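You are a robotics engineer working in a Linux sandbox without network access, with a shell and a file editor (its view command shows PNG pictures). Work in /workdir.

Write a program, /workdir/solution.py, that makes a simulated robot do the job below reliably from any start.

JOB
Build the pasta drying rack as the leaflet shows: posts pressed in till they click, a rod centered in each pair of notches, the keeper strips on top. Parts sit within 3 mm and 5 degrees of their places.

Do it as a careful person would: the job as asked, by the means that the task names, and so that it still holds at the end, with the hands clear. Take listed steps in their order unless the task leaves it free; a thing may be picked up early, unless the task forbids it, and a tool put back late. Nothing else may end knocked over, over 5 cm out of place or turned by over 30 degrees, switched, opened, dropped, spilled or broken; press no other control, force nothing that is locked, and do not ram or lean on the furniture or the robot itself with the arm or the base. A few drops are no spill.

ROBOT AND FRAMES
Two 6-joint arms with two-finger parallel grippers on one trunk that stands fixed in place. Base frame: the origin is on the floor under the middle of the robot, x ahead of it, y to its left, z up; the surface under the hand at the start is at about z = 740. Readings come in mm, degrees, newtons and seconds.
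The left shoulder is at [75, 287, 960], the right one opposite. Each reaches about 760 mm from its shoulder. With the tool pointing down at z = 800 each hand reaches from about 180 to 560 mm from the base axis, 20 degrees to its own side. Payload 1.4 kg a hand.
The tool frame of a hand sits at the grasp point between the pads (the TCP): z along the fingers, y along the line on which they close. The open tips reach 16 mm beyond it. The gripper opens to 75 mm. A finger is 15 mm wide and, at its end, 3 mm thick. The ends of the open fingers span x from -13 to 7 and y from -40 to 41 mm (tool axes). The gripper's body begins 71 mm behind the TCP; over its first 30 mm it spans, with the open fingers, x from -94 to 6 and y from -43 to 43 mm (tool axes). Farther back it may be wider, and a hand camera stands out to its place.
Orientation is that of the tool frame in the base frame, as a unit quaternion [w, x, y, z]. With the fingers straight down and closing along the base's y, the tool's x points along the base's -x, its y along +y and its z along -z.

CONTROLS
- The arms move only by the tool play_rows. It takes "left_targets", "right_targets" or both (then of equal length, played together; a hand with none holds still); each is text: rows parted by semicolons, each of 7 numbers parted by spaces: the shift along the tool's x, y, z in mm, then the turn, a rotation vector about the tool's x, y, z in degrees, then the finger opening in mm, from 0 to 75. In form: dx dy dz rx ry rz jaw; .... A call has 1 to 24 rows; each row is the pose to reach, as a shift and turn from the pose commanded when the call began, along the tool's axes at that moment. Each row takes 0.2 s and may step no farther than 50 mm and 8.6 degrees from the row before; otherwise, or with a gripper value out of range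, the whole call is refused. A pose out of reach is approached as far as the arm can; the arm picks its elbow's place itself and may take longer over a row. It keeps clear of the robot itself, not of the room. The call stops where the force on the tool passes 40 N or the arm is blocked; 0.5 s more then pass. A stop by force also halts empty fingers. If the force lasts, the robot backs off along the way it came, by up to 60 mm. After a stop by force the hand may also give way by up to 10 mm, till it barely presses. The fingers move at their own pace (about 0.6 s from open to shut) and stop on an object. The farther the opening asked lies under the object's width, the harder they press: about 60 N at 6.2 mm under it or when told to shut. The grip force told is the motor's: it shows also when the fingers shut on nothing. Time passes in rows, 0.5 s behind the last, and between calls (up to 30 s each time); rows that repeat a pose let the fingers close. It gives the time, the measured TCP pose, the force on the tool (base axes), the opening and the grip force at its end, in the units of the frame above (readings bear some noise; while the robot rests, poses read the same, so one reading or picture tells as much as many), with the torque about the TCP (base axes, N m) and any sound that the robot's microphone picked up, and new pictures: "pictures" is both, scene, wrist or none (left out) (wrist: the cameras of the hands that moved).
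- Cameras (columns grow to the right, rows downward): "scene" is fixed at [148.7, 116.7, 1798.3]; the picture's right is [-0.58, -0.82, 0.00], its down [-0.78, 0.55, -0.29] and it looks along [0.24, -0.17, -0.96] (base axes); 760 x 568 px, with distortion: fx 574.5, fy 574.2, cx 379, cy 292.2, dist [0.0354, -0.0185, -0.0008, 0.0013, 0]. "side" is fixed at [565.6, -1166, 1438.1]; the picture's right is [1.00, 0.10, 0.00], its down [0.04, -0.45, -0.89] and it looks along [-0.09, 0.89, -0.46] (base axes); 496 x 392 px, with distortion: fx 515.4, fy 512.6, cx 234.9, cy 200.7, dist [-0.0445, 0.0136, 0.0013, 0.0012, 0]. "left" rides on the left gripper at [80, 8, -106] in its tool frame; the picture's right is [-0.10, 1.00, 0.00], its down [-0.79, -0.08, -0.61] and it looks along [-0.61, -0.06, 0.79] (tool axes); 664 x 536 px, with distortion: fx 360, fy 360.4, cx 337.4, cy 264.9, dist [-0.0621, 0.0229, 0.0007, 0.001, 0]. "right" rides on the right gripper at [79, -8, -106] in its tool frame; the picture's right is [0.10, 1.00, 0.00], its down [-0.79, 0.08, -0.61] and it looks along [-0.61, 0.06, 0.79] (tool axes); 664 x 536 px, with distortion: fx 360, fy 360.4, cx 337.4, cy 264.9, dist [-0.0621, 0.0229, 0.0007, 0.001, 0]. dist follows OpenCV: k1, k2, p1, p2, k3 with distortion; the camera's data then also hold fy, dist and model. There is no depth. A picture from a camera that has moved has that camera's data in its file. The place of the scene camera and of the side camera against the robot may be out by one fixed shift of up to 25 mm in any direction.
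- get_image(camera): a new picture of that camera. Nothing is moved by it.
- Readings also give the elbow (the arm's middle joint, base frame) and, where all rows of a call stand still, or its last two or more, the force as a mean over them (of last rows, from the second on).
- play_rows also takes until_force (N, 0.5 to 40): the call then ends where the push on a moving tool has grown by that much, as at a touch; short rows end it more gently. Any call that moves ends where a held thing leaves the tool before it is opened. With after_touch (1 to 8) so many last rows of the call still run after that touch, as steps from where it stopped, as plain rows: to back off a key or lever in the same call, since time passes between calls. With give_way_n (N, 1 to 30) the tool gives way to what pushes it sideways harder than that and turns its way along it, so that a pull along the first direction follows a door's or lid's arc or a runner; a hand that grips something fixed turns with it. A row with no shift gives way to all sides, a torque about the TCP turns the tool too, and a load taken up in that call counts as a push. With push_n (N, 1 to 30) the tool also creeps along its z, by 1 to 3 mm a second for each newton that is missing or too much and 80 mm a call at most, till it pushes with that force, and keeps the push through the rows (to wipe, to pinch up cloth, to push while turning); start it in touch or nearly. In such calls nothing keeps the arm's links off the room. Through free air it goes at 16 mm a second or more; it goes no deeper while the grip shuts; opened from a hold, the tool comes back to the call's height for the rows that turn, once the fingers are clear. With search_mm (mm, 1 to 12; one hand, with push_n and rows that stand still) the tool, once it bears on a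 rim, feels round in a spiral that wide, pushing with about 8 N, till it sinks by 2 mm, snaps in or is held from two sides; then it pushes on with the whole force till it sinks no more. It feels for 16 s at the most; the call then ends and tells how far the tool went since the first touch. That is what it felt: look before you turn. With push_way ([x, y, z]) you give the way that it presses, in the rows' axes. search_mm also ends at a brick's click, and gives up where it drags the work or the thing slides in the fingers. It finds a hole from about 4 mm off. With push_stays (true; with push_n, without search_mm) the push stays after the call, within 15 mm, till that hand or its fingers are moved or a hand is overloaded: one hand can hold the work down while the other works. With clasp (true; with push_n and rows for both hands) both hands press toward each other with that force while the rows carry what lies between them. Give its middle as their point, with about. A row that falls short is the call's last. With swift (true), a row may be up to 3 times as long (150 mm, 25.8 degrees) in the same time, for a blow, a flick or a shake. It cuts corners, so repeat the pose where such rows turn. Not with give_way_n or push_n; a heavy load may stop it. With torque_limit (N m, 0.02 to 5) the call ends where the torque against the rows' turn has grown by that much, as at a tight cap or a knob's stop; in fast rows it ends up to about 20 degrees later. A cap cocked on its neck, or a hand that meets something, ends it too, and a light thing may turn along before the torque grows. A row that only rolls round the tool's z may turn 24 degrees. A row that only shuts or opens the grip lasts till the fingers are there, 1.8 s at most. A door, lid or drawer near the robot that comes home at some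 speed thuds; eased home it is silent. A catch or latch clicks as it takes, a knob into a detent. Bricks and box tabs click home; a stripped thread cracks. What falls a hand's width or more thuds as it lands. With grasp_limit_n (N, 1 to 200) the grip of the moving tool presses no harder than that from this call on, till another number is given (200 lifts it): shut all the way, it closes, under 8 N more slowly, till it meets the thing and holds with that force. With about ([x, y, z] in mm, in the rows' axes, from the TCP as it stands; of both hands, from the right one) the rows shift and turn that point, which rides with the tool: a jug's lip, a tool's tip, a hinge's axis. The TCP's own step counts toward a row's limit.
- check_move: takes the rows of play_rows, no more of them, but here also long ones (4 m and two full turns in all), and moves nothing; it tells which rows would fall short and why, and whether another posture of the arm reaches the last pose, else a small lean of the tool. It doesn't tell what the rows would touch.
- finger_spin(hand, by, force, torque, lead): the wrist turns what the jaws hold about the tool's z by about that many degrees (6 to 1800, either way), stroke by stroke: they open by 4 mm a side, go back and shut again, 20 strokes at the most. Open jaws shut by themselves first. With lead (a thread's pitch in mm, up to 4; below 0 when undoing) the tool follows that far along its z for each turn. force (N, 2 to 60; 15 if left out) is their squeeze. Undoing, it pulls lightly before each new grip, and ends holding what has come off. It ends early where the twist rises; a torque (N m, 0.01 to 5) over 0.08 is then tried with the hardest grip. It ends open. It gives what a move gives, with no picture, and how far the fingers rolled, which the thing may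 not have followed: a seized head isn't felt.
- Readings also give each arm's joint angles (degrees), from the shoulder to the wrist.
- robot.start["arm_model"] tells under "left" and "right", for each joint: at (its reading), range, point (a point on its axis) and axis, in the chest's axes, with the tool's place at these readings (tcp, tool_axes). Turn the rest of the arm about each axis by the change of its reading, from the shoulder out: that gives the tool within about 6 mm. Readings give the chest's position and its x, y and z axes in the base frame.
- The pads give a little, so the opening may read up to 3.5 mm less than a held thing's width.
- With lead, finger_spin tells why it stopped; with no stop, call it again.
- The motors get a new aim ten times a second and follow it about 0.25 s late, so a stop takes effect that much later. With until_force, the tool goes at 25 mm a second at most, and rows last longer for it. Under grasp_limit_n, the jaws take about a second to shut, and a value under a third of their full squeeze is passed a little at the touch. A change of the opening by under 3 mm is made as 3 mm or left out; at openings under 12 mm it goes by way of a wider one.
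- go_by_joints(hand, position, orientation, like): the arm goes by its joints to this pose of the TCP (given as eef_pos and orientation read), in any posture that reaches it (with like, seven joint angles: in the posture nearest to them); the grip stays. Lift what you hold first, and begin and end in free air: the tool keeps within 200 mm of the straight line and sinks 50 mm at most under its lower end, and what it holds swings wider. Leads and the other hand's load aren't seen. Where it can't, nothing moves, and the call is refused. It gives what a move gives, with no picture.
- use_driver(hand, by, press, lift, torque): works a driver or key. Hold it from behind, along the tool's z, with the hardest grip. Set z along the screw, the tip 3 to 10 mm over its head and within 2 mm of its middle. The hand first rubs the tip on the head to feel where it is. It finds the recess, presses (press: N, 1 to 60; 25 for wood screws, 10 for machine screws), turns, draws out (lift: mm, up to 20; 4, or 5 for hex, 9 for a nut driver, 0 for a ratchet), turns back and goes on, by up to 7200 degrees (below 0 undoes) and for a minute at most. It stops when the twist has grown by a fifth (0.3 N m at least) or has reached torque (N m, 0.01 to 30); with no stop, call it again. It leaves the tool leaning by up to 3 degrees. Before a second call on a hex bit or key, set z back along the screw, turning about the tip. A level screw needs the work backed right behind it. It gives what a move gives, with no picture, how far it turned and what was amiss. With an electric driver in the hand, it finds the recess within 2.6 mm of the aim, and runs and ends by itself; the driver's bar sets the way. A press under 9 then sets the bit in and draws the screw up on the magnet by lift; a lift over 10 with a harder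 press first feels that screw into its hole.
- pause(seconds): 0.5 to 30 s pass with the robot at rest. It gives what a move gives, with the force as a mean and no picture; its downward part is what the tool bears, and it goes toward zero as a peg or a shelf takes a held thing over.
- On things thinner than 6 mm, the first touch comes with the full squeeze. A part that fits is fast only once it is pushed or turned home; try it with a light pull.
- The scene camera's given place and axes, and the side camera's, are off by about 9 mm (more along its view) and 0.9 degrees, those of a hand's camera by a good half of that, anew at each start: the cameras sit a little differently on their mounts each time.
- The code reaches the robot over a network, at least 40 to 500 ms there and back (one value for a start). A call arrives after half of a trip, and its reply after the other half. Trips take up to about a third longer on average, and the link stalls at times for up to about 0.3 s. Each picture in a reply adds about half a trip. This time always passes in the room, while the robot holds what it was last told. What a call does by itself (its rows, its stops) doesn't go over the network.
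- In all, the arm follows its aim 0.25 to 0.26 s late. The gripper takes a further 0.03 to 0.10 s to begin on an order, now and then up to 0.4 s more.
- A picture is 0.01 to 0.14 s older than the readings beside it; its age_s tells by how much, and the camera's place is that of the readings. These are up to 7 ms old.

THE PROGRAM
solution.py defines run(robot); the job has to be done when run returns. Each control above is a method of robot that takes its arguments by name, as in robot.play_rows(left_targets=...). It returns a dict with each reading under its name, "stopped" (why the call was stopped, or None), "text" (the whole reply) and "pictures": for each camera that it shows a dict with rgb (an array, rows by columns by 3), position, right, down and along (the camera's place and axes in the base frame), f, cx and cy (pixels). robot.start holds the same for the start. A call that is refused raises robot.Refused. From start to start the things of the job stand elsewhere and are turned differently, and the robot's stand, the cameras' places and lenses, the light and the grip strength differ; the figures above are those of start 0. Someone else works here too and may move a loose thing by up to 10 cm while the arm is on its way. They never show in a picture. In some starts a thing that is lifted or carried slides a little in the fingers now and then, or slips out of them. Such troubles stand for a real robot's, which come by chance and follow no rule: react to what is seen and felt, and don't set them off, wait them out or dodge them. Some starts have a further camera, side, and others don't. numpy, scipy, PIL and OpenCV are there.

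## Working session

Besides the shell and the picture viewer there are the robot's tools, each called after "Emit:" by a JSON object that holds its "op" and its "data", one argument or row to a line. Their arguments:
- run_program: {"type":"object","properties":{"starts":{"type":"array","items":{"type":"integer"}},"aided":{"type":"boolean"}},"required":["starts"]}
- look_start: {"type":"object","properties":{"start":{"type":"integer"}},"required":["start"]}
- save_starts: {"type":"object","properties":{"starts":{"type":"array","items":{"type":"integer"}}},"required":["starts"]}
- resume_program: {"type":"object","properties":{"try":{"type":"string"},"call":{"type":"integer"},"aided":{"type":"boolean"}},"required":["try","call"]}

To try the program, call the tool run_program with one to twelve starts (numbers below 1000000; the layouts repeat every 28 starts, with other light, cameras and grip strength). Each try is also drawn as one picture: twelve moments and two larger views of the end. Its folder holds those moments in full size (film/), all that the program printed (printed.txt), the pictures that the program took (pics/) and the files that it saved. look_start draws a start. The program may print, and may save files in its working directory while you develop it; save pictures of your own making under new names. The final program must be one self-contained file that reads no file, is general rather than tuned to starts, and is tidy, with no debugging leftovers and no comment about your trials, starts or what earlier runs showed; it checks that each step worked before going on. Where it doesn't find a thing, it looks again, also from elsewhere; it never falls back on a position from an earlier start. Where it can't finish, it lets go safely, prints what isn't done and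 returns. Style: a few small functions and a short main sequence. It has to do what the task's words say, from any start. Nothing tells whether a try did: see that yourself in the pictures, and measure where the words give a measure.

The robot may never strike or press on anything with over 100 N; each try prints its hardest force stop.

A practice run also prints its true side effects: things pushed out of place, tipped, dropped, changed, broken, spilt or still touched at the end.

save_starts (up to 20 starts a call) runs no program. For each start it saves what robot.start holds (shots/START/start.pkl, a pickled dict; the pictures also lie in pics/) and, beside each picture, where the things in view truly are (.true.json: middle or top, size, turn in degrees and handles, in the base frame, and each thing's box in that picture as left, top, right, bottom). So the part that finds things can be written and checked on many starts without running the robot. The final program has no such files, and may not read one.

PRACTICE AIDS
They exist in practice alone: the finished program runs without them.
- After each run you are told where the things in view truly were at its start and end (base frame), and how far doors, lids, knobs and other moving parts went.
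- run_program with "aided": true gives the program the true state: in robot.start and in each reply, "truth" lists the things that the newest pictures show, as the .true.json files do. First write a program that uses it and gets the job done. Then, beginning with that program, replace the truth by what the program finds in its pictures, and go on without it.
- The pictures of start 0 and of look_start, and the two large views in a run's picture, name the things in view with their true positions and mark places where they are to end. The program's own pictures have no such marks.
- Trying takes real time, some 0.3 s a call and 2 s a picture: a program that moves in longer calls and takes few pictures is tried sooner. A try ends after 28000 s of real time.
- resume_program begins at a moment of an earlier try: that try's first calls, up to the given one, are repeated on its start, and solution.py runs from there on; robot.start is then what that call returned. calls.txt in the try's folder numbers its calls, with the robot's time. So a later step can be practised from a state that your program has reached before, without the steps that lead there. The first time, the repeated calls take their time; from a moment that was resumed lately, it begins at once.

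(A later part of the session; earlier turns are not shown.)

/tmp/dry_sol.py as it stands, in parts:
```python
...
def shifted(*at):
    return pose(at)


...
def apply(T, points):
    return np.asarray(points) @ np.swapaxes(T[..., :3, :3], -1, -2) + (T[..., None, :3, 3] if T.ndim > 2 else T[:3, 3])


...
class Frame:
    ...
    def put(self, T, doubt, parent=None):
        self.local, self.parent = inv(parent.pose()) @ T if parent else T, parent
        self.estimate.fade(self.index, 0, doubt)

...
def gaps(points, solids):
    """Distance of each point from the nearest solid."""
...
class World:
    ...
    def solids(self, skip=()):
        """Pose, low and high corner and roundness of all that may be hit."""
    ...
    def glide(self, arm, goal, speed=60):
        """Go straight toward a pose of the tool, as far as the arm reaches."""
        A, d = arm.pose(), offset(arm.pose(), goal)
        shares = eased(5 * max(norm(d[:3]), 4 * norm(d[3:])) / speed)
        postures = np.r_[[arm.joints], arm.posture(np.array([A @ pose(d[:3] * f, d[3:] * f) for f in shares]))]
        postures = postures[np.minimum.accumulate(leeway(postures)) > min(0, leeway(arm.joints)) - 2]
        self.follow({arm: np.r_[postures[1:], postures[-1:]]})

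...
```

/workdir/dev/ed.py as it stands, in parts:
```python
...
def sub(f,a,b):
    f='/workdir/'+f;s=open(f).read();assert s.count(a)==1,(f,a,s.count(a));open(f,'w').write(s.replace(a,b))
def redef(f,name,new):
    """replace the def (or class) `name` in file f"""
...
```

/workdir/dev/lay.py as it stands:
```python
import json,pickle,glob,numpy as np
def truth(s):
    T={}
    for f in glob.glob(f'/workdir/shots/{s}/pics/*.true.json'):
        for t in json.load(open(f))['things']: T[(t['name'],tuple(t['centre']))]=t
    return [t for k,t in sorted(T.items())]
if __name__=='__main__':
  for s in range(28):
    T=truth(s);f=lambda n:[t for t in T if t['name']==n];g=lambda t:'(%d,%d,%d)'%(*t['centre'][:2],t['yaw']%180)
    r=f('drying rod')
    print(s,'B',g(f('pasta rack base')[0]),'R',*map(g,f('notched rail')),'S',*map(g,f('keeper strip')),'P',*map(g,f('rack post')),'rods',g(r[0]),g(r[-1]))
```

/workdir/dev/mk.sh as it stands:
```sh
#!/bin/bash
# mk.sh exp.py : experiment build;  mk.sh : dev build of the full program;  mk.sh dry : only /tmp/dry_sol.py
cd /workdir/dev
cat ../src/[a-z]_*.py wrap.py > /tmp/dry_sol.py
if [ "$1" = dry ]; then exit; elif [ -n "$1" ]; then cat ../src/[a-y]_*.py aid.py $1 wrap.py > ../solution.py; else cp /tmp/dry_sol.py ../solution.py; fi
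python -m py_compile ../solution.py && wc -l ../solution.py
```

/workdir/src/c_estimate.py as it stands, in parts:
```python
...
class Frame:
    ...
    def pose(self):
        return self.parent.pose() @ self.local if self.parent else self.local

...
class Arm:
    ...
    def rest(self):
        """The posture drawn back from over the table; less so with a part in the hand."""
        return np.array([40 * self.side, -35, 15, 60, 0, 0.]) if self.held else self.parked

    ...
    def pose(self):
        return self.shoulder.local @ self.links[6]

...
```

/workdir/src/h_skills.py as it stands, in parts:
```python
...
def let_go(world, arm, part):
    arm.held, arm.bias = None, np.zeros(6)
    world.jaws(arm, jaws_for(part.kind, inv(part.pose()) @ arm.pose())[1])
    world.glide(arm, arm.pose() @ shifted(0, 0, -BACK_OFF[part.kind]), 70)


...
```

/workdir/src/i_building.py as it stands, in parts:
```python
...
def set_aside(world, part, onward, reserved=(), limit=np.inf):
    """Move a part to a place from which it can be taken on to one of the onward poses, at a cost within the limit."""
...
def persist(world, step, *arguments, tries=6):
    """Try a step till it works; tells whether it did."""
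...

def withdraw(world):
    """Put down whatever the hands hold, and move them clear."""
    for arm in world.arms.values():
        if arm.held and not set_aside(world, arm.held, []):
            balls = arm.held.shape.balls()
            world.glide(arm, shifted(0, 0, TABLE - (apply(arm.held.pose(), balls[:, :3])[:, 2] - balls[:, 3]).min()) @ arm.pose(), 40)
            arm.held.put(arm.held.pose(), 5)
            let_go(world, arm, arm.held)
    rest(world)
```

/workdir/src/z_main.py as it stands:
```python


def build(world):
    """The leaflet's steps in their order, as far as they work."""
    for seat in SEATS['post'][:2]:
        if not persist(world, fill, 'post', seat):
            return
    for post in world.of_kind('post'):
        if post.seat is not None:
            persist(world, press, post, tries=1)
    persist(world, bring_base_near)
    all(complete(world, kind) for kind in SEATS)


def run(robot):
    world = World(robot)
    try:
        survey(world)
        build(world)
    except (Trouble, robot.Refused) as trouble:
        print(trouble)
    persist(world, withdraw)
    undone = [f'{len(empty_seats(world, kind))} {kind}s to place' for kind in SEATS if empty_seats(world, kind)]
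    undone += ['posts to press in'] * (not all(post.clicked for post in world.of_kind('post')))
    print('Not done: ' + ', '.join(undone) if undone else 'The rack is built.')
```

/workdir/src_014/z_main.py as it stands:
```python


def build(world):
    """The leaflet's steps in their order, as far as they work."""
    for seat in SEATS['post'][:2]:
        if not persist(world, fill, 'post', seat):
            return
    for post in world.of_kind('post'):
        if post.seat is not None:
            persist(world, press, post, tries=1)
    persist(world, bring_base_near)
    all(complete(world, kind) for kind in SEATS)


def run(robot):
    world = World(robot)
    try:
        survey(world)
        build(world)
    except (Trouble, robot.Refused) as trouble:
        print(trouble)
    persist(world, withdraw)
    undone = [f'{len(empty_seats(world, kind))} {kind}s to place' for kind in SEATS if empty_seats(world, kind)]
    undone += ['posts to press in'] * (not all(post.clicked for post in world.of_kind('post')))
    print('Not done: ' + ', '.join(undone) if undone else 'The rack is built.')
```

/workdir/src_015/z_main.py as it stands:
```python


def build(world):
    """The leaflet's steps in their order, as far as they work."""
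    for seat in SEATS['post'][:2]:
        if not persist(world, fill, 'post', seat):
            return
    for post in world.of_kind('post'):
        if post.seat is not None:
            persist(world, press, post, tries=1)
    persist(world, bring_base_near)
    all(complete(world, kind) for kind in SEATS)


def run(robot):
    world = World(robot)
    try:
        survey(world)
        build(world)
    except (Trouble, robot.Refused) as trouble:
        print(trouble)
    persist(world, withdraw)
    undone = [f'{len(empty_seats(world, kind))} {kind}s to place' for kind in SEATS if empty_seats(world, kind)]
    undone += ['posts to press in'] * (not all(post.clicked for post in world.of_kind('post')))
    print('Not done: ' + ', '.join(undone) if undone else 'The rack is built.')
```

```bash
cd /workdir/src; cat h_looking.py h_skills.py
```

```text
# ---------------------------------------------------------------- looking

NUDGE = np.array([1, 1, 0, 0, 0, .3])       # how a thing that stands on the table may shift


def viewpoints(arm, target, distances):
    """Random postures in which the hand's camera has the target in the middle above the fingers."""
    n = 4000
    heading, down, roll = RANDOM.uniform((-180, 15, -180), (180, 90, 180), (n, 3)).T
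    tools = np.tile(np.eye(4), (n, 1, 1))
    sight = Rotation.from_euler('ZYZ', np.c_[heading, 90 + down, roll], degrees=True)
    tools[:, :3, :3] = (sight * Rotation.from_euler('y', 16, degrees=True)).as_matrix()
    eyes = target - sight.apply(Z) * RANDOM.uniform(*distances, (n, 1))
    tools[:, :3, 3] = eyes - tools[:, :3, :3] @ arm.camera.local[:3, 3]
    postures = arm.posture(tools)
    return postures[leeway(postures) > 10]


def watch(world, arm, points, others=(), distances=(180, 450), anew=0):
    """Bring the arm to where its camera sees the points, well clear of these postures of the other arm.

    With anew, the posture differs by at least that much from the present one.
    """
    other, solids, parts = world.other(arm), world.solids(), [part for part in world.parts if part.known]
    busy = other.all_balls(others) if len(others) else other.all_balls()
    postures = np.r_[[arm.joints], viewpoints(arm, points.mean(0), distances)]
    cameras = arm.shoulder.local @ link_poses(postures)[6] @ arm.camera.local
    local = apply(inv(cameras), points)
    right, down = np.moveaxis(local[..., :2] / np.maximum(local[..., 2:], 1), -1, 0)
    framed = (np.abs(right) < .82) & (down > -.68) & (down < np.maximum(-.17, np.abs(right) - .55))
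    way = norm((postures - arm.joints) * STRIDE, axis=1)
    costs = norm(local, axis=2).mean(1) / 100 + way / 150 + .7 * (way > 0) + strain(postures) / 3 + 20 * (way < anew)
    best, least = None, np.inf
    for k in np.argsort(costs + 12 * (1 - framed.mean(1)))[:1500]:
        if costs[k] + 12 * (1 - framed[k].mean()) < least and world.clearance(arm, postures[k], solids, 75, partner=busy)[0] > 30:
            seen = framed[k] & in_sight(points, cameras[k, :3, 3], busy, parts)
            if costs[k] + 12 * (1 - seen.mean()) < least:
                best, least = k, costs[k] + 12 * (1 - seen.mean())
    print('  watch', arm.name, best, round(least, 1))  # DEV
    if best != 0:
        goal = arm.rest if best is None else postures[best]
        if world.clearance(arm, goal)[0] < 10:
            world.travel(other, other.rest)
        arm.opening = 75
        world.travel(arm, goal)


def confirm(world, part, cameras, doubt, about=np.zeros(3)):
    """Whether pictures show the part and the rack where they are thought to be, if need be after allowing for more doubt."""
    views, parts = [world.view(name) for name in cameras], world.known()
    rack = [other is not part and world.base in (other, other.parent) for other in parts]
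    for times in (1, 2, 0):
        counts = [tally * [1, enough] for tally, enough in (view.fit(parts) for view in views)]
        tally = np.sum(counts, 0)
        shown, stands = [seen >= .6 * due - 10 for due, seen in (tally[parts.index(part)], tally[rack].sum(0))]
        print('  confirm', part.kind, cameras, np.round(counts)[:, parts.index(part)].astype(int).tolist(), tally[rack].sum(0).round())  # DEV
        if shown and stands:
            break
        part.blur(np.multiply(doubt, times * (not shown)), about)
        world.base.blur(5 * NUDGE * times * (not stands))
    if not stands:
        world.base.lose()
    return shown


def rest(world):
    for arm in sorted(world.arms.values(), key=lambda arm: -arm.pose()[2, 3]):
        if np.abs(arm.joints - arm.rest).max() > 5:
            world.travel(arm, arm.rest)


def scan(world, view):
    """Correct the estimate by a picture, and look in it for all that is missing; tells whether the picture fitted."""
    fitted = bool(world.known()) and view.fit(world.known(), .7)[1]
    for kind in ('base', 'holder', 'post', 'rail', 'strip', 'rod'):
        all(part.known or find(view, part) for part in world.of_kind(kind))
    return fitted


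def search(world, near):
    """Look for all that is missing, from above and then from close by, beginning near this place."""
    rest(world)
    scan(world, world.view('scene'))
    spots = itertools.product(*[np.linspace(low + 70, high - 150, n) for low, high, n in zip(*world.table, (3, 6))])
    for spot in sorted(spots, key=lambda spot: norm(spot - near[:2]))[:12]:
        if world.known() == world.parts:
            break
        arm = world.arms['left' if spot[1] > 0 else 'right']
        arm = world.other(arm) if arm.held else arm
        watch(world, arm, np.r_[spot, TABLE + 30] + 130 * np.array([Y, -Y, X / 3, -X / 3]), distances=(300, 450), anew=20)
        scan(world, world.view(arm.name))


def review(world):
    """Look from above whether the loose things still lie where they did, and find those that do not."""
    rest(world)
    parts = world.known()
    for part, (due, seen) in zip(parts, world.view('scene').fit(parts)[0]):
        if seen < .55 * due - 10 and part.seat is None and part.parent not in world.arms.values():
            print('  gone', part.kind, round(due), round(seen))  # DEV
            part.lose()
    missing = [part for part in world.parts if not part.known]
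    if missing:
        search(world, missing[0].pose()[:3, 3])


def calibrate(world, arm, middle):
    """Learn an arm's errors from five views that agree. Two views that do not fit cast doubt on those before them."""
    fitted = []
    for x, y in ((-60, 60), (-60, 130), (-150, 0), (0, 280), (-60, 200)) * 3:
        watch(world, arm, middle[None] + (x, y * arm.side, 35), distances=(230, 380), anew=70)
        fitted.append(scan(world, world.view(arm.name)))
        print('  calibrate', fitted, arm.errors[:6])  # DEV
        if sum(fitted) == 5:
            break
        if fitted.count(False) == 2:
            world.estimate.forget(np.r_[arm.index, arm.shoulder.index, arm.camera.index])
            fitted = []
    world.travel(arm, arm.rest)


def survey(world):
    """Move the arms aside, find everything, and learn the arms' errors from views of it."""
    world.fixtures['unseen'] = np.eye(4), (170, -1500, 0), (1500, 1500, TABLE + 265)
    for arm in world.arms.values():
        world.follow({arm: [arm.joints - [0, 22, 0, 0, 0, 0]]})
    rest(world)
    overview = world.view('scene')
    scan(world, overview)
    find_fixtures(overview)
    if all(part.known for part in [world.base, *world.of_kind('post')]):
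        del world.fixtures['unseen']
    middle = world.base.pose()[:3, 3] if world.base.known else np.r_[world.table.mean(0), TABLE]
    for arm in world.arms.values():
        calibrate(world, arm, middle)
    find_fixtures(overview)
    if world.known() != world.parts:
        search(world, middle - 300 * X)
    world.fixtures.pop('unseen', None)
    rods, T = cradle(world)
    for x in (-75, 75) if rods else ():
        world.fixtures['batten', x] = T, (x - 12, -165, -CRADLE), (x + 12, 165, -4)


# ---------------------------------------------------------------- picking and placing

# For each kind of part, in its own axes: how far above its seat it begins to go in, the points that do, the points to
# watch meanwhile, and how it may lie in its seat.
Fit = namedtuple('Fit', 'entry ends sights looseness')
FITS = {'post': Fit(TENON, [(-TENON, 0, 0)], [(2, 0, 0), (30, 0, 0), (90, 0, 0)], (1.5, .2, .2, 0, 1, 1)),
        'rail': Fit(PIN, [(-SPAN, 0, 0), (SPAN, 0, 0)], [(-SPAN, 0, 40), (SPAN, 0, 40), (0, 0, 40)], (.5, .5, .5, .5, .1, .1)),
        'rod': Fit(12, [(-GAUGE, 0, 0), (GAUGE, 0, 0)], [(-110, 0, 8), (110, 0, 8)], (2, .4, .4, 0, .2, .2)),
        'strip': Fit(PIN - 22, [(-SPAN, 0, 0), (SPAN, 0, 0)], [(-SPAN, 0, 22), (SPAN, 0, 22), (0, 0, 22)], (.5, .5, .5, .5, .1, .1))}
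HOVER = 25                                  # a part is brought to this far above its entry


def tool_for(arm, goal):
    """The pose of the tool that brings what it holds to the goal."""
    return goal @ inv(arm.held.local)


def misfit(part, T):
    """How far the part's ends are from where they would be in this pose: to the side, and in height."""
    ends = FITS[part.kind].ends
    miss = min((apply(part.pose(), ends) - apply(T, ends[::way]) for way in (1, -1)), key=norm)
    return norm(miss[:, :2], axis=1).max(), miss[:, 2].max()


def sits(world, part, seat):
    T = world.base.pose() @ seat
    aside, height = misfit(part, T)
    upright = part.kind == 'rod' or part.pose()[2, :3] @ T[2, :3] > .997
    print('  sits', part.kind, round(aside, 2), round(height, 2), upright)  # DEV
    return part.known and upright and aside < (2.2 if part.kind == 'rod' else 4.5) and abs(height) < (5 if part.kind == 'post' and not part.clicked else 2.2)


def grasp(world, plan):
    arm, part = plan.arm, plan.part

    def tool(back):
        return part.pose() @ plan.spin @ plan.hold @ shifted(0, 0, -back)

    width, arm.opening = jaws_for(part.kind, plan.hold)
    part.setbacks += 1
    world.travel(arm, arm.posture(tool(BACK_OFF[part.kind])))
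    if not confirm(world, part, (arm.name, 'scene'), [5, 5, 5, 2, 2, 2]):
        part.lose()
        raise Trouble(f'a {part.kind} is not where it was')
    for back in (28, 18, 0):
        world.aim(arm, tool(back))
    if norm(offset(tool(0), arm.pose())[:3]) > 2:
        world.aim(arm, tool(0))
    print('  grasp miss', offset(tool(0), arm.pose()))  # DEV
    if norm(offset(tool(0), arm.pose())[1:3]) < 5:
        world.jaws(arm, 0)
    print('  shut', offset(tool(0), arm.pose()), arm.width)  # DEV
    if not -4.5 < arm.width - width < 2:
        let_go(world, arm, part)
        part.blur([3, 3, 3, 2, 2, 2])
        raise Trouble(f'missed a {part.kind}')
    part.setbacks -= 1


def pick(world, plan):
    arm, part = plan.arm, plan.part
    grasp(world, plan)
    meant = arm.pose() @ inv(plan.hold)
    miss, across = offset(meant, part.pose() @ plan.spin), np.abs(plan.hold[:3, 1])
    part.put(meant @ pose(miss[:3] * (1 - across), miss[3:] * across), np.r_[1 - .7 * across, 0, 0, 0], arm)
    part.blur(np.r_[0, 0, 0, .3 + .2 * across], inv(part.local)[:3, 3])
    arm.held, part.seat = part, None
    world.glide(arm, raised(arm.pose(), LIFT), 70)
    inspect(world, arm, .2, (arm.name, 'scene'))


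def let_go(world, arm, part):
    arm.held, arm.bias = None, np.zeros(6)
    world.jaws(arm, jaws_for(part.kind, inv(part.pose()) @ arm.pose())[1])
    world.glide(arm, arm.pose() @ shifted(0, 0, -BACK_OFF[part.kind]), 70)


def inspect(world, arm, share, cameras=None):
    """See how the part lies in the hand, allowing for that share of a slide."""
    part = arm.held
    grip = inv(part.local)[:3, 3]
    if part.kind == 'post' and arm.width < 15 and grip[0] < BARREL:     # it has slid till the fingers hold its pin
        part.local, share = part.local @ shifted(grip[0] - BARREL - PIN / 2, 0, 0), 2
        grip = inv(part.local)[:3, 3]
    across = np.abs(part.local[1, :3]) > .7
    slide = np.r_[np.where(across, .3, (6, 4, 4)), np.where(across, 3, .3)]
    part.blur(np.maximum(share * slide, [slide[0] / 3, 0, 0, 0, 0, 0]), grip)
    shown = confirm(world, part, cameras or (world.other(arm).name, arm.name, 'scene'), slide, grip)
    print('  in hand', inv(part.local)[:3, 3], inv(part.local)[:3, 2], arm.width)  # DEV
    if not world.base.known:
        raise Trouble('the base has moved')
    return shown


def insert(world, arm, goal):
    """Lower the part into its seat; the goal is given in the base's axes."""
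    part, entry = arm.held, FITS[arm.held.kind].entry

    def place(height=0):
        return shifted(*aside, height) @ world.base.pose() @ goal

    def lower(height, speed):
        world.glide(arm, shifted(0, 0, height - (part.pose() - place())[2, 3]) @ arm.pose(), speed)
        print('  down', height, np.round(misfit(part, place()), 2), arm.force)  # DEV
        return misfit(part, place())[1] < max(height, 0) + 5.5

    aside = np.zeros(2)
    world.travel(arm, arm.posture(tool_for(arm, place(entry + HOVER))))
    for attempt in range(10):
        world.base.blur(NUDGE * (3 if attempt else .5))
        inspect(world, arm, .5 if attempt else .15)
        aside = RANDOM.normal(0, .2 * attempt, 2) * (part.kind != 'rod')
        for height in (15, *(9, 4) * 4):
            world.aim(arm, tool_for(arm, place(entry + height)), apply(part.local, FITS[part.kind].ends))
            off = misfit(part, place())[0]
            if height == 4 and off < 1.3 or height == 9 and off > 6:
                break
        print('  over', np.round(misfit(part, place()), 2), offset(place(), part.pose())[3:])  # DEV
        if off < 3 and lower(entry - 9, 25) and lower(-1.5, 35) and inspect(world, arm, .1):
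            if max(misfit(part, world.base.pose() @ goal)) < {'post': 5, 'rod': 1.6}.get(part.kind, 4):
                return
        lower(entry + 18, 60)
    raise Trouble(f'a {part.kind} does not go in')


def install(world, plan, seat):
    """Carry the part to its seat, with the other hand looking on, and see that it sits."""
    arm, part, eye = plan.arm, plan.part, world.other(plan.arm)
    goal = inv(world.base.pose()) @ plan.goal
    watch(world, eye, apply(world.base.pose() @ seat, FITS[part.kind].sights), plan.postures)
    if not arm.held:
        pick(world, plan)
    insert(world, arm, goal)
    along = offset(world.base.pose() @ goal, part.pose())[0] * (part.kind in ('post', 'rod'))
    part.put(world.base.pose() @ goal @ shifted(along, 0, 0), FITS[part.kind].looseness, world.base)
    let_go(world, arm, part)
    if not confirm(world, part, (eye.name, arm.name, 'scene'), [5, 5, 5, 0, 3, 3]):
        part.lose()
    if not sits(world, part, seat):
        raise Trouble(f'a {part.kind} does not sit right')
    part.seat = seat


def press(world, post):
    """Take the post from above and press it in, harder and harder, till it clicks."""
    if post.clicked:
        return
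    plans = [plan_grip(world, arm, post, (178, 170), post.pose(), True) for arm in world.arms.values()]
    if not any(plans):
        raise Trouble('no way to press a post')
    plan = min(filter(None, plans), key=lambda plan: plan.cost)
    arm, eye = plan.arm, world.other(plan.arm)
    watch(world, eye, apply(post.pose(), FITS['post'].sights), plan.postures)
    grasp(world, plan)
    clicks, posture = world.clicks, arm.joints
    print('press', arm.name, round(plan.cost, 1), utmost(posture), plan.hold[:3, 2])  # DEV
    try:
        for force in np.linspace(0, min(38, 1.2 * utmost(posture)), 7)[1:]:
            world.follow({arm: [posture] * 3}, [force - 3, force, force])
            print('  press', force, arm.force, world.clicks, (arm.pose() - arm.shoulder.local @ link_poses(posture)[6])[:3, 3])  # DEV
            if world.clicks > clicks:
                break
        world.follow({arm: [posture] * 3}, [force / 2, 0, 0])
    finally:
        post.clicked = world.clicks > sum(other.clicked for other in world.of_kind('post'))
        post.put(post.pose() @ shifted(offset(post.local, post.seat)[0] * post.clicked, 0, 0), (.5, .2, .2, 0, .5, .5), world.base)
        world.base.blur(NUDGE)
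        let_go(world, arm, post)
    confirm(world, post, (eye.name, arm.name, 'scene'), [3, 1, 1, 0, 1, 1])
    print('  pressed', offset(world.base.pose() @ post.seat, post.pose()))  # DEV
    if not post.clicked:
        raise Trouble('a post does not click')


def lay_down(world, plan):
    arm, part = plan.arm, plan.part
    if world.clearance(arm, plan.postures, [], cargo=False).min() < 25:
        world.travel(world.other(arm), world.other(arm).rest)
    if not arm.held:
        pick(world, plan)
    world.travel(arm, arm.posture(tool_for(arm, shifted(0, 0, 30) @ plan.goal)))
    inspect(world, arm, .2, (arm.name, 'scene'))
    world.aim(arm, tool_for(arm, shifted(0, 0, 12) @ plan.goal))
    world.glide(arm, tool_for(arm, shifted(0, 0, -2) @ plan.goal), 30)
    miss = offset(plan.goal, part.pose())
    part.put(plan.goal @ pose(miss[:3] * [1, 1, 0], miss[3:] * Z), [1.5, 1.5, .5, .3, .2, .5])
    let_go(world, arm, part)
    if not confirm(world, part, (arm.name, 'scene'), [5, 5, 2, 1, 1, 3]):
        part.lose()
```

```bash
cd /workdir/src; cat d_views.py e_finding.py; cat ../dev/wrap.py; cat ../dev/att.py
```

```text
def warmth(colour):
    """Well above zero for wood, about zero for the robot and the paper, below it for the table."""
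    return (colour[..., 0] - colour[..., 1:].mean(-1)) / (colour.mean(-1) + 12)


def balanced(rgb):
    """The picture without its colour cast, going by the table's teal."""
    image = rgb.astype(np.float32)
    table = image[(warmth(image) < -.22) & (image[..., 1] > .8 * image[..., 2])]
    colour = np.median(table, 0) if len(table) > 8000 else TEAL
    return image * np.clip(TEAL * colour[1] / colour, .85, 1.2).astype(np.float32)


def edge_candidates(image, pixels, normals, sorts, reach):
    """Places along each normal that look like the expected edge, and how much so."""
    steps, along = np.arange(-reach - 4, reach + 4.01, .5), normals[:, ::-1] * [1, -1]
    profile = 0
    for k in (-1, 0, 1):
        at = ((pixels + k * along)[:, None] + steps[:, None] * normals[:, None]).astype(np.float32)
        profile = profile + cv2.remap(image, at, None, cv2.INTER_LINEAR, borderMode=cv2.BORDER_REPLICATE) / 3

    def beside(values, k):
        return values[:, 8 + k:len(steps) - 8 + k]

    change = norm(profile[:, 4:] + profile[:, 3:-1] - profile[:, 1:-3] - profile[:, :-4], axis=2) / 2
    far_in, inward, step, outward, far_out = [beside(np.pad(change, ((0, 0), (2, 2))), k) for k in range(-2, 3)]
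    peak = (step > inward) & (step >= np.max([far_in, outward, far_out], 0))
    warm, light = warmth(profile), profile.mean(2)
    warm_in, warm_out, light_in, light_out = beside(warm, -4), beside(warm, 4), beside(light, -4), beside(light, 4)
    contrast = 2 * step / (light_in + light_out + 30)
    on_wood = ramp(contrast, .06, .2) * ramp(warm_out, .04, .14)
    on_other = ramp(warm_in - warm_out, .08, .3) * ramp(warm_out, .3, .1) * ramp(contrast, .04, .12)
    hole = ramp((light_in - light_out) / (light_in + 5), .1, .35)
    outline, crease, hole = ramp(warm_in, .04, .14) * [np.maximum(on_other, .5 * on_wood), .6 * on_wood, hole]
    grey = .5 * ramp(warm_in, -.15, -.08) * np.maximum(on_other, ramp((light_out - light_in) / (light_out + 5), .1, .35))
    like = peak * np.choose(sorts[:, None], [outline, crease, hole, np.maximum(outline, grey)])
    where = steps[8:-8] + .25 * peak * (inward - outward) / np.minimum(inward - 2 * step + outward, -1e-3)
    best = np.argsort(-like, 1)[:, :max(3, reach // 3)]
    return np.take_along_axis(where, best, 1), np.take_along_axis(like, best, 1)


def nearest_edges(where, like, width):
    trust = like * np.exp(-where ** 2 / (2 * width ** 2))
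    pick = np.arange(len(where)), trust.argmax(1)
    return where[pick], trust[pick]


def best_guess(A, done, where, like, weight):
    """The best of many corrections, each drawn by taking a few of the edge candidates at their word.

    A tells how far the edges move for unknowns of unit doubt; done is the correction made so far.
    """
    U, size, V = np.linalg.svd(A, full_matrices=False)
    n = max(1, int((np.abs(U * size).max(0) > .4).sum()))
    B, prior = U[:, :n] * size[:n], -V[:n] @ done
    guesses = [np.zeros((1, n)), prior[None]]
    for _ in range(max(25, 4 * where.shape[1])):
        drawn, doubt = np.tile(prior, (12, 1)), np.eye(n)
        for _ in range(min(n + 4, 20)):
            spread = ((B @ doubt) * B).sum(1)
            appeal = like.max(1) * weight * np.minimum(spread, 25) * (spread > .5)
            if appeal.sum() <= 0:
                break
            k = RANDOM.choice(len(appeal), p=appeal / appeal.sum())
            miss = where[k] - (drawn @ B[k])[:, None]
            odds = np.log(like[k] + 1e-9) - miss ** 2 / (2 * spread[k] + 1) + RANDOM.gumbel(size=miss.shape)
            gain = doubt @ B[k] / (spread[k] + .3)
            drawn = drawn + np.outer(miss[np.arange(12), odds.argmax(1)] * (odds.max(1) > -5), gain)
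            doubt = doubt - np.outer(gain, doubt @ B[k])
        guesses.append(drawn)

    def merit(guess):
        return (nearest_edges(where - (B @ guess)[:, None], like, 1.2)[1] * weight).sum() - ((guess - prior) ** 2).sum()

    def polished(guess):
        for width in (2, 1.5, 1, 1):
            miss, trust = nearest_edges(where - (B @ guess)[:, None], like, width)
            weighted = B.T * trust * weight
            guess = np.linalg.solve(np.eye(n) + weighted @ B, prior + weighted @ (miss + B @ guess))
        return guess

    return V[:n].T @ max(map(polished, sorted(np.vstack(guesses), key=merit)[-8:]), key=merit)


def in_sight(points, eye, balls, parts):
    """Which points are not behind these balls or parts."""
    def past_the_balls(rays):
        abreast = unit(rays) @ middles.T
        along = np.clip(abreast, 0, norm(rays, axis=1)[:, None])
        return ((middles ** 2).sum(1) - 2 * along * abreast + along ** 2 > (balls[:, 3] + 5) ** 2).all(1)

    middles = balls[:, :3] - eye
    seen = np.concatenate([past_the_balls(rays) for rays in np.array_split(points - eye, len(points) // 500 + 1)])
    for part in parts:
        back = inv(part.pose())
        seen[seen] = ~part.shape.hides(apply(back, points[seen]), apply(back, eye))
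    return seen


class View:
    """One picture, taken with the robot standing as it does now."""

    def __init__(self, world, name, picture):
        self.world, self.picture, self.camera = world, picture, world.cameras[name]
        self.image = balanced(picture['rgb'])
        self.open = np.pad(np.ones(np.subtract(self.image.shape[:2], 10), np.uint8), 5)
        if name in world.arms:
            self.mask_hand(world.arms[name])
        self.balls = np.concatenate([arm.all_balls() for arm in world.arms.values() if arm.name != name])

    def mask_hand(self, arm):
        doubt = np.sqrt(np.diag(self.world.estimate.covariance)[arm.camera.index[:3]].max())
        finger = FINGER_CORNERS + Y * arm.width / 2
        body = list(itertools.product((-94, 6), (-50, 50), (-71, -100)))
        for corners in (finger, finger * [1, -1, 1], body):
            hull = cv2.convexHull(project(self.picture, arm.camera.local, corners).astype(np.int32))
            cv2.polylines(cv2.fillPoly(self.open, [hull], 0), [hull], True, 0, int(8 + 12 * doubt))

    def shows(self, points, parts=()):
        """Which points are in the picture and not behind the robot or these parts."""
        camera = self.camera.pose()
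        column, row = np.clip(project(self.picture, camera, points), 0, np.subtract(self.open.shape[::-1], 1)).astype(int).T
        seen = self.open[row, column] > 0
        seen[seen] = in_sight(points[seen], camera[:3, 3], self.balls, parts)
        return seen

    def edges(self, parts):
        """The parts' visible edge points: pixel, outward normal, sort, owner, weight and slopes by the unknowns."""
        camera, found = self.camera.pose(), []
        for k, part in enumerate(parts):
            T = part.pose()
            at, tangent, out, sort = part.shape.seen_from(apply(inv(T), camera[:3, 3]))
            found.append((apply(T, at), tangent @ T[:3, :3].T, out @ T[:3, :3].T, sort, np.full(len(at), k)))
        found = [np.concatenate(column) for column in zip(*found)]
        seen = self.shows(found[0], [part for part in self.world.parts if part.known or part in parts])
        at, tangent, out, sort, owner = [column[seen] for column in found]
        pixels = project(self.picture, camera, at)
        G = np.stack([project(self.picture, camera, at + .1 * axis) - pixels for axis in (X, Y, Z)], 2) * 10
        along = np.einsum('nij,nj->ni', G, tangent)
        normals = unit(along)[:, ::-1] * [1, -1]
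        normals *= np.where(np.einsum('ni,nij,nj->n', normals, G, out) < 0, -1, 1)[:, None]
        ways = np.einsum('ni,nij->nj', normals, G)
        J = self.camera.slopes(at, -ways)
        for k, part in enumerate(parts):
            J[owner == k] += part.slopes(at[owner == k], ways[owner == k])
        return pixels, normals, sort, owner, np.minimum(1, norm(along, axis=1) * .75), J

    def fit(self, parts, least=.45, farthest=70):
        """Correct the estimate by this picture, unless too few edges are found.

        Returns for each part how many of its edge points should show and how many do, and whether that was enough.
        """
        estimate = self.world.estimate
        S = np.linalg.cholesky(estimate.covariance + 1e-9 * np.eye(len(estimate.covariance)))
        done = np.zeros(len(S))
        for turn in range(4):
            pixels, normals, sorts, owner, weight, J = self.edges(parts)
            if len(pixels) < 10:
                estimate.correct(-S @ done)
                return np.zeros((len(parts), 2)), False
            A = J @ S
            spread = np.percentile(norm(A, axis=1), 98)
            reach = int(np.clip(3 * spread, 4, min(farthest, (70, 25, 4, 4)[turn])))
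            where, like = edge_candidates(self.image, pixels, normals, sorts, reach)
            change = best_guess(A, done, where, like, weight) if turn < 2 and spread > 1 else 0 * done
            worth = weight / np.maximum(1, np.bincount(owner, weight) / 100)[owner]
            for width in (1.5, 1, .8):
                miss, trust = nearest_edges(where - (A @ change)[:, None], like, width)
                weighted = A.T * trust * worth
                H = np.eye(len(done)) + weighted @ A
                change = np.linalg.solve(H, weighted @ (miss + A @ change) - done)
            done += change
            estimate.correct(S @ change)
        hit = (trust > .12) & (np.abs(miss) < 1.3)
        due = weight * (sorts != CREASE)
        tally = np.stack([np.bincount(owner, w, len(parts)) for w in (due, due * hit)], 1)
        self.last = pixels, hit, done  # DEV
        if tally[:, 1].sum() < least * max(tally[:, 0].sum(), 25):
            estimate.correct(-S @ done)
            return tally, False
        estimate.covariance = S @ np.linalg.solve(H, S.T)
        return tally, True


# ---------------------------------------------------------------- finding things

CELL, CELLS = 3, 520        # the chart: a picture redrawn as if seen from above
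CHART = np.stack(np.meshgrid(*[(np.arange(CELLS) - CELLS // 2) * CELL + middle for middle in (500, 50)]), -1)
SIZE = {'base': (360, 170), 'holder': (270, 70), 'post': (BARREL, 22), 'rail': (360, 22), 'rod': (220, 12), 'strip': (360, 22)}
RESTS = {'base': [(0, 20)], 'holder': [(0, 20)],    # heights of a lying part's origin, and from there to its outline
         'post': [(11, 0), (DECK + 11, 0)], 'rail': [(11, 4), (CRADLE + 17, 4)], 'strip': [(6, 3)],
         'rod': [(CRADLE, 0), (6, 0), (DECK + 6, 0)]}


def colours(view, points):
    pixels = project(view.picture, view.camera.pose(), points.reshape(-1, 3)).reshape(-1, points.shape[-2], 2)
    return cv2.remap(view.image * view.open[..., None], pixels.astype(np.float32), None, cv2.INTER_LINEAR)


def wood_chart(view, height):
    """Whether each cell at this height shows wood that is not accounted for (1), the table (-1), or neither."""
    points, eye = np.dstack([CHART, np.full((CELLS, CELLS), height)]), view.camera.pose()[:3, 3]
    warm = warmth(colours(view, points))
    wood = (ramp(warm, .03, .13) - ramp(-warm, .1, .25)).astype(np.float32)
    behind = eye + (points[wood > 0] - eye) * (eye[2] - TABLE) / (eye[2] - height)
    wood[wood > 0] *= view.shows(behind, [part for part in view.world.parts if part.known])
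    return wood


def bars(view, length, width, height):
    """The poses at this height where the picture looks most like a wooden bar of this size."""
    wood, peaks = wood_chart(view, height), []

    def mean(image, size, *middles):
        blurred = cv2.blur(image, tuple(int(s / CELL / 2) * 2 + 1 for s in size))
        return sum(np.roll(blurred, (-round(v / CELL), -round(u / CELL)), (0, 1)) for u, v in middles)

    for angle in range(0, 180, 2):
        turn = cv2.getRotationMatrix2D((CELLS // 2, CELLS // 2), angle, 1)
        image = cv2.warpAffine(wood, turn, (CELLS, CELLS))
        merit = (mean(image, (length - 6, width - 6), (0, 0))
                 - .3 * mean(image, (length - 20, 9), (0, width / 2 + 10), (0, -width / 2 - 10))
                 + .1 * mean(image, (15, width - 6), (length / 2 - 9, 0), (-length / 2 + 9, 0))
                 - .2 * mean(image, (15, width - 6), (length / 2 + 9, 0), (-length / 2 - 9, 0)))
        for row, column in np.argwhere((merit > 1.2) & (merit == cv2.dilate(merit, np.ones((9, 41))))):
            peaks.append((merit[row, column], *CHART[0, 0] + cv2.invertAffineTransform(turn) @ [column, row, 1] * CELL, angle))
    found = []
    for merit, x, y, angle in sorted(peaks, reverse=True):
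        if all((np.abs(apply(inv(T), (x, y, height))[:2]) > (length / 2, width)).any() for T in found):
            found.append(pose((x, y, height), angle * Z))
            print('   peak', round(merit, 2), found[-1][:3, 3], angle)  # DEV
    return found[:4]


def could_be(view, kind, T):
    """Posts are told from longer bars by their ends, rods from their cradle by being pale, rails from strips by their notches."""
    along = np.arange(-4.5 * PITCH, 4.5 * PITCH, 2)
    colour = colours(view, np.array([apply(T, np.c_[along, 0 * along + y, 0 * along]) for y in range(-12, 13, 4)]))
    warm, light = warmth(colour) > .05, np.log(colour.mean(2) + 5)
    if kind == 'post':
        ends = np.array([apply(T, np.c_[way * np.arange(145, 175, 3), np.zeros((10, 2))]) for way in (1, -1)])
        return all(((warmth(colours(view, end[None])[0]) > 0) & view.shows(end - 12 * Z, view.world.known())).mean() < .6 for end in ends)
    if kind == 'rod':
        pale = np.average(light[3] - light[::6].min(0), weights=warm[3] * (np.abs(along) < 100) + 1e-6)
        print('   pale', pale)  # DEV
        return pale > .6 or warm[::6].mean() > .6
    wave = (light - cv2.blur(light, (PITCH // 2, 1))) * warm
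    notched = np.abs(wave @ np.exp(2j * np.pi * along / PITCH)).mean() > .04 * warm.sum(1).max()
    return kind != ('strip' if notched else 'rail')


def guesses(view, part):
    """Groups of poses that the part may have, with their doubt and parent, the likeliest first."""
    world = view.world
    unmoved = [([part.pose()], [3, 3, 3, 0, 1, 1] if part.kind in ('post', 'rod') else [3, 3, .5, .3, .2, 1], part.parent)]
    if part.pose()[2, 3] > 0 and (part.parent or part.kind == 'base'):
        yield unmoved.pop()
    if part.kind == 'post':
        sockets = [(world.holder, shifted(x, 0, HOLDER) @ UP) for x in (-105, -35, 35, 105)]
        for parent, socket in sockets + [(world.base, seat) for seat in SEATS['post']]:
            T = parent.pose() @ socket
            if parent.known and not any(p.known and norm(offset(T, p.pose())[:3]) < 20 for p in world.of_kind('post')):
                yield [T], [.3 if parent is world.holder else 2, .5, .5, 0, .7, .7], parent
    for middle, above in RESTS[part.kind]:
        for T in bars(view, *SIZE[part.kind], TABLE + middle + above):
            if could_be(view, part.kind, T):
                T = shifted(0, 0, -above) @ T @ turned(0, 0, 180 * (T[:3, 0] @ part.pose()[:3, 0] < 0))
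                poses = [T @ turned(0, 0, way) @ shifted(-BARREL / 2, 0, 0) for way in (0, 180)] if part.kind == 'post' else [T]
                yield poses, [40, 40, .3, .1, .1, 5], None
    if part.pose()[2, 3] > 0:
        yield from unmoved


def find(view, part):
    last, enough = (part.pose(), 0, part.parent), .5 if part.kind == 'holder' else .65     # posts hide some of the holder

    def fit(T, least):
        part.put(T, doubt, parent)
        reach = 5 * view.picture['f'] / norm(T[:3, 3] - view.camera.pose()[:3, 3])
        due, seen = view.fit([part], least, int(reach) + 3)[0][0]
        print('   fit', part.kind, round(due), round(seen / max(due, 1), 2))  # DEV
        return seen / max(due, 25)

    for poses, doubt, parent in guesses(view, part):
        part.known = fit(max(poses, key=lambda T: fit(T, 2)) if poses[1:] else poses[0], enough) >= enough
        if part.known:
            return True
        part.put(*last)
    return False


def find_fixtures(view):
    """Note the table's edges, what lies beyond them, and the leaflet."""
    world, points = view.world, np.dstack([CHART, np.full((CELLS, CELLS), TABLE)])
    colour = colours(view, points)

    def largest(mask, grain):
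        _, labels, stats, _ = cv2.connectedComponentsWithStats(cv2.morphologyEx(mask.astype(np.uint8), cv2.MORPH_OPEN, np.ones((grain, grain))))
        return (labels > 0) & (labels == 1 + np.argmax(np.r_[stats[1:, cv2.CC_STAT_AREA], 0]))

    table = largest(warmth(colour) < -.2, 3)
    if table.sum() < 5000:
        raise Trouble('the table is not in sight')
    table = (warmth(colour) < -.2) & (colour.mean(2) < 1.4 * np.median(colour[table].mean(1)))
    table = cv2.morphologyEx(table.astype(np.uint8), cv2.MORPH_OPEN, np.ones((5, 5))) > 0
    (front, right), (back, left) = world.table = np.percentile(CHART[table], (.1, 99.9), axis=0)
    world.fixtures.update(back=(np.eye(4), (back, -1500, 0), (1500, 1500, 2000)),
                          left=(np.eye(4), (front, left, 0), (1500, 1500, 2000)),
                          right=(np.eye(4), (front, -1500, 0), (1500, right, TABLE + 150)))
    paper = (np.abs(warmth(colour)) < .15) & (colour.mean(2) > 1.2 * np.median(colour[table].mean(1)))
    paper &= ((CHART > world.table[0] + (200, 50)) & (CHART < world.table[1] - (15, 50))).all(2)
    paper[paper] = view.shows(points[paper])
    paper = largest(cv2.morphologyEx(paper.astype(np.uint8), cv2.MORPH_CLOSE, np.ones((3, 3))), 2)
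    if paper.sum() > 1500:
        hull = cv2.approxPolyDP(cv2.convexHull(CHART[paper].astype(np.float32)), 8, True)[:, 0]
        a, b = max(zip(hull, np.roll(hull, -1, 0)), key=lambda side: side[0][1] - side[1][1])
        foot = pose((*(a + b) / 2, TABLE), np.degrees(np.arctan2(b[0] - a[0], a[1] - b[1])) * Z)
        world.fixtures['leaflet'] = foot @ turned(0, 25, 0), (0, -norm(a - b) / 2 - 10, 0), (150, norm(a - b) / 2 + 10, 330)


def cradle(world):
    """The rods that lie in their cradle, and its pose; x runs along the rods."""
    rods = [rod for rod in world.of_kind('rod') if rod.known and not rod.parent and abs(rod.pose()[2, 3] - TABLE - CRADLE) < 4]
    if not rods:
        return rods, None
    along = rods[0].pose()[:3, 0]
    return rods, pose(np.mean([rod.pose()[:3, 3] for rod in rods], 0), np.degrees(np.arctan2(along[1], along[0])) * Z)


# ---- DEV wrapper
import pickle, time, traceback
np.set_printoptions(precision=2, suppress=True, linewidth=200)
LOG = []


class Spy:
    def __init__(self, robot):
        self.r, self.start, self.Refused, self.clock = robot, robot.start, robot.Refused, 0
        LOG.append(('start', {}, robot.start))

    def __getattr__(self, name):
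        def call(**kw):
            try:
                r = getattr(self.r, name)(**kw)
            except self.Refused as e:
                LOG.append((name, kw, str(e)))
                raise
            k = dict(r)
            k['pictures'] = {n: dict(p, rgb=cv2.imencode('.png', p['rgb'])[1]) for n, p in r.get('pictures', {}).items()}
            LOG.append((name, kw, k))
            self.clock = r.get('clock', self.clock)
            return r
        return call


real_run = run


def run(robot):
    global print
    import builtins
    t, spy, out, lines = time.time(), Spy(robot), open('dev.txt', 'w'), []

    def print(*a):
        lines.append(' '.join(map(str, a)))
        out.write(f'[{len(LOG) - 1} {spy.clock:.0f}] ' + lines[-1] + '\n')
    try:
        real_run(spy)
    except Exception:
        print(traceback.format_exc()[-700:])
    finally:
        out.close()
        pickle.dump(LOG, open('log.pkl', 'wb'))
        builtins.print(lines[-1], '| troubles', sum(':' in l for l in lines[:-1]), 'real', round(time.time() - t), 'cpu', round(time.process_time()))
import sys,glob
for d in sorted(glob.glob('/workdir/runs/%s*'%sys.argv[1])):
    o=[];tr=[]
    try: L=open(d+'/dev.txt').read().split('\n')
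    except: continue
    for l in L:
        s=l.split('] ',1)[-1]
        if s.startswith('fill ') or s.startswith('aside '): o.append([s.split()[1][:2] if s[0]=='f' else '~'+s.split()[1][:2],0])
        elif s.startswith('  over') and o: o[-1][1]+=1
        elif ':' in s: tr.append(l)
    last=None;t=''
    for k,n in o: t+=(' '+k+':' if k!=last else ',')+str(n);last=k
    print(d.split('/')[-1],t,'|',len(tr),L[-2].split(']')[0] if len(L)>1 else '')
    if len(sys.argv)>2:
        for l in tr[:int(sys.argv[2])]: print('     ',l)
```

```bash
cd /workdir/dev; cat ed.py; cat > /tmp/e.py <<'EOF'
from ed import *
redef('i_building.py','withdraw','''def put_down(world):
    for arm in world.arms.values():
        if arm.held:
            set_aside(world, arm.held, [])


def withdraw(world):
    """Move the hands clear; what they still hold is first lowered onto whatever lies under it."""
    for arm, part in [(arm, arm.held) for arm in world.arms.values() if arm.held]:
        balls, drops = part.shape.balls(), np.arange(0, 800, 2)
        room = gaps(apply(part.pose(), balls[:, :3]) - drops[:, None, None] * Z, world.solids([part])) - balls[:, 3]
        try:
            world.glide(arm, shifted(0, 0, -drops[(room.min(1) < 0).argmax()]) @ arm.pose(), 40)
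        finally:
            part.put(part.pose(), 5)
            let_go(world, arm, part)
    rest(world)
''')
sub('i_building.py','''    persist(world, withdraw)
''','''    persist(world, put_down, tries=3)
    persist(world, withdraw)
''')
EOF
export PYTHONPATH=$PYTHONPATH:/workdir/dev OMP_NUM_THREADS=1 OPENBLAS_NUM_THREADS=1; python /tmp/e.py; sed -n '/^def put_down/,$p' ../src/i_building.py; ./mk.sh; python lay.py | head -40
```

```text
import re
def sub(f,a,b):
    f='/workdir/'+f;s=open(f).read();assert s.count(a)==1,(f,a,s.count(a));open(f,'w').write(s.replace(a,b))
def redef(f,name,new):
    """replace the def (or class) `name` in file f"""
    f='/workdir/'+f;L=open(f).read().split('\n')
    k=[i for i,l in enumerate(L) if re.match(r'\s*(def|class) %s[(:]'%name,l)];assert len(k)==1,(f,name,k);i=k[0]
    ind=len(L[i])-len(L[i].lstrip());j=i+1
    while j<len(L) and (not L[j].strip() or len(L[j])-len(L[j].lstrip())>ind): j+=1
    while not L[j-1].strip(): j-=1
    L[i:j]=new.strip('\n').split('\n') if new.strip() else [];open(f,'w').write('\n'.join(L))
1790 ../solution.py
0 B (441,-9,85) R (219,4,91) (291,-6,88) S (420,-237,0) (526,-304,2) P (308,-410,84) (378,-417,84) rods (288,343,87) (568,327,87)
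1 B (443,60,91) R (241,37,90) (315,38,91) S (399,-185,178) (477,-275,173) P (266,-367,85) (336,-373,85) rods (233,422,95) (512,448,95)
2 B (516,125,97) R (312,130,88) (366,84,88) S (466,-129,1) (470,-177,179) P (352,-261,72) (419,-282,72) rods (306,511,82) (583,470,82)
3 B (543,66,96) R (342,84,88) (399,37,90) S (503,-180,1) (566,-272,177) P (482,-352,80) (551,-364,80) rods (340,423,88) (620,415,88)
4 B (483,80,94) R (277,62,88) (342,61,87) S (438,-262,178) (548,-179,0) P (330,-338,85) (400,-345,85) rods (324,402,103) (597,467,103)
5 B (463,-3,95) R (222,45,89) (291,1,92) S (400,-227,179) (403,-474,24) P (290,-315,88) (360,-318,88) rods (251,361,84) (529,330,84)
6 B (433,82,87) R (231,82,86) (289,107,88) S (385,-150,2) (476,-201,2) P (341,-339,82) (410,-349,82) rods (291,416,98) (568,456,98)
7 B (506,119,107) R (289,130,90) (338,90,92) S (463,-185,176) (463,-125,0) P (387,-291,81) (456,-302,81) rods (289,479,87) (568,463,87)
8 B (457,60,80) R (236,57,92) (295,53,92) S (405,-237,179) (424,-184,3) P (365,-313,70) (431,-337,70) rods (244,370,96) (522,399,96)
9 B (434,105,81) R (233,159,84) (292,150,90) S (408,-170,0) (432,-132,0) P (424,-332,109) (490,-308,109) rods (287,475,84) (565,444,84)
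10 B (454,179,95) R (263,214,89) (315,186,87) S (415,-140,177) (415,-71,173) P (325,-265,94) (395,-260,94) rods (234,527,91) (514,532,91)
11 B (504,105,89) R (291,205,95) (371,99,87) S (470,-114,0) (483,-199,175) P (344,-302,94) (414,-297,94) rods (411,477,90) (691,477,90)
12 B (471,-25,93) R (278,-60,88) (334,-65,89) S (455,-347,0) (565,-274,1) P (361,-417,76) (429,-433,76) rods (300,276,99) (576,322,99)
13 B (376,157,87) R (173,183,89) (246,160,90) S (406,-77,176) (415,-134,2) P (325,-257,97) (394,-249,97) rods (225,531,79) (500,477,79)
14 B (463,167,97) R (240,186,93) (299,149,88) S (219,-193,93) (436,-79,7) P (361,-225,103) (429,-209,103) rods (288,494,92) (568,506,92)
15 B (449,25,83) R (227,29,87) (289,6,93) S (388,-206,1) (404,-259,1) P (375,-387,93) (445,-383,93) rods (281,369,87) (560,354,87)
16 B (418,155,79) R (206,218,91) (265,143,88) S (371,-76,177) (389,-144,178) P (269,-250,98) (339,-239,99) rods (298,467,116) (551,588,116)
17 B (367,14,88) R (177,22,94) (242,-16,92) S (387,-289,179) (439,-237,1) P (283,-374,94) (353,-370,94) rods (206,376,83) (484,340,83)
18 B (616,-8,89) R (331,-25,86) (407,-3,88) S (480,-56,85) (497,-282,174) P (349,-387,78) (417,-401,78) rods (351,385,73) (619,302,73)
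19 B (526,-47,85) R (266,56,91) (323,-66,86) S (462,-285,179) (497,-330,2) P (373,-466,95) (443,-459,95) rods (325,360,83) (603,327,83)
20 B (467,36,89) R (253,-29,98) (321,66,91) S (441,-280,0) (563,-227,178) P (302,-415,105) (369,-396,105) rods (334,413,82) (611,373,82)
21 B (525,-24,90) R (292,-56,88) (361,-67,83) S (477,-280,1) (519,-330,2) P (311,-416,61) (372,-451,61) rods (344,276,115) (599,392,115)
22 B (479,139,90) R (291,100,83) (356,108,91) S (449,-183,4) (483,-124,177) P (448,-260,84) (517,-267,84) rods (282,482,92) (562,490,92)
23 B (461,134,90) R (235,163,88) (297,167,90) S (426,-74,0) (597,-283,176) P (400,-203,100) (469,-190,100) rods (248,479,88) (528,470,88)
24 B (463,156,99) R (236,180,92) (293,164,92) S (401,-114,179) (439,-71,0) P (386,-223,72) (453,-244,72) rods (305,484,90) (585,483,90)
25 B (462,159,97) R (227,267,90) (281,216,89) S (422,-332,171) (440,-81,0) P (433,-223,97) (502,-214,97) rods (321,538,87) (600,522,87)
26 B (498,52,94) R (286,60,87) (350,94,93) S (499,-178,175) (573,-410,3) P (299,-269,75) (367,-287,75) rods (309,481,75) (579,408,75)
27 B (481,24,88) R (302,28,89) (350,53,89) S (457,-281,3) (495,-232,0) P (428,-443,111) (493,-417,111) rods (312,360,89) (592,355,89)Traceback (most recent call last):
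  File "/tmp/e.py", line 2, in <module>
    redef('i_building.py','withdraw','''def put_down(world):
    ~~~~~^^^^^^^^^^^^^^^^^^^^^^^^^^^^^^^^^^^^^^^^^^^^^^^^^^^
        for arm in world.arms.values():
        ^^^^^^^^^^^^^^^^^^^^^^^^^^^^^^^
    ...<14 lines>...
        rest(world)
        ^^^^^^^^^^^
    ''')
    ^^^^
  File "/workdir/dev/ed.py", line 6, in redef
    f='/workdir/'+f;L=open(f).read().split('\n')
                      ~~~~^^^
FileNotFoundError: [Errno 2] No such file or directory: '/workdir/i_building.py'
```

```bash
cd /workdir/dev; sed -i "s#'i_building.py'#'src/i_building.py'#" /tmp/e.py
export PYTHONPATH=$PYTHONPATH:/workdir/dev OMP_NUM_THREADS=1 OPENBLAS_NUM_THREADS=1; python /tmp/e.py; sed -n '/^def put_down/,$p' ../src/i_building.py; ./mk.sh
```

```text
def put_down(world):
    for arm in world.arms.values():
        if arm.held:
            set_aside(world, arm.held, [])


def withdraw(world):
    """Move the hands clear; what they still hold is first lowered onto whatever lies under it."""
    for arm, part in [(arm, arm.held) for arm in world.arms.values() if arm.held]:
        balls, drops = part.shape.balls(), np.arange(0, 800, 2)
        room = gaps(apply(part.pose(), balls[:, :3]) - drops[:, None, None] * Z, world.solids([part])) - balls[:, 3]
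        try:
            world.glide(arm, shifted(0, 0, -drops[(room.min(1) < 0).argmax()]) @ arm.pose(), 40)
        finally:
            part.put(part.pose(), 5)
            let_go(world, arm, part)
    rest(world)
1798 ../solution.py
Traceback (most recent call last):
  File "/tmp/e.py", line 20, in <module>
    sub('src/i_building.py','''    persist(world, withdraw)
    ~~~^^^^^^^^^^^^^^^^^^^^^^^^^^^^^^^^^^^^^^^^^^^^^^^^^^^^
    ''','''    persist(world, put_down, tries=3)
    ^^^^^^^^^^^^^^^^^^^^^^^^^^^^^^^^^^^^^^^^^^^^
        persist(world, withdraw)
        ^^^^^^^^^^^^^^^^^^^^^^^^
    ''')
    ^^^^
  File "/workdir/dev/ed.py", line 3, in sub
    f='/workdir/'+f;s=open(f).read();assert s.count(a)==1,(f,a,s.count(a));open(f,'w').write(s.replace(a,b))
                                            ^^^^^^^^^^^^^
AssertionError: ('/workdir/src/i_building.py', '    persist(world, withdraw)\n', 0)
```

```bash
cd /workdir/dev; export PYTHONPATH=$PYTHONPATH:/workdir/dev; python - <<'EOF'
from ed import *
sub('src/z_main.py','''    persist(world, withdraw)
''','''    persist(world, put_down, tries=3)
    persist(world, withdraw)
''')
EOF
./mk.sh
```

```text
1799 ../solution.py
```

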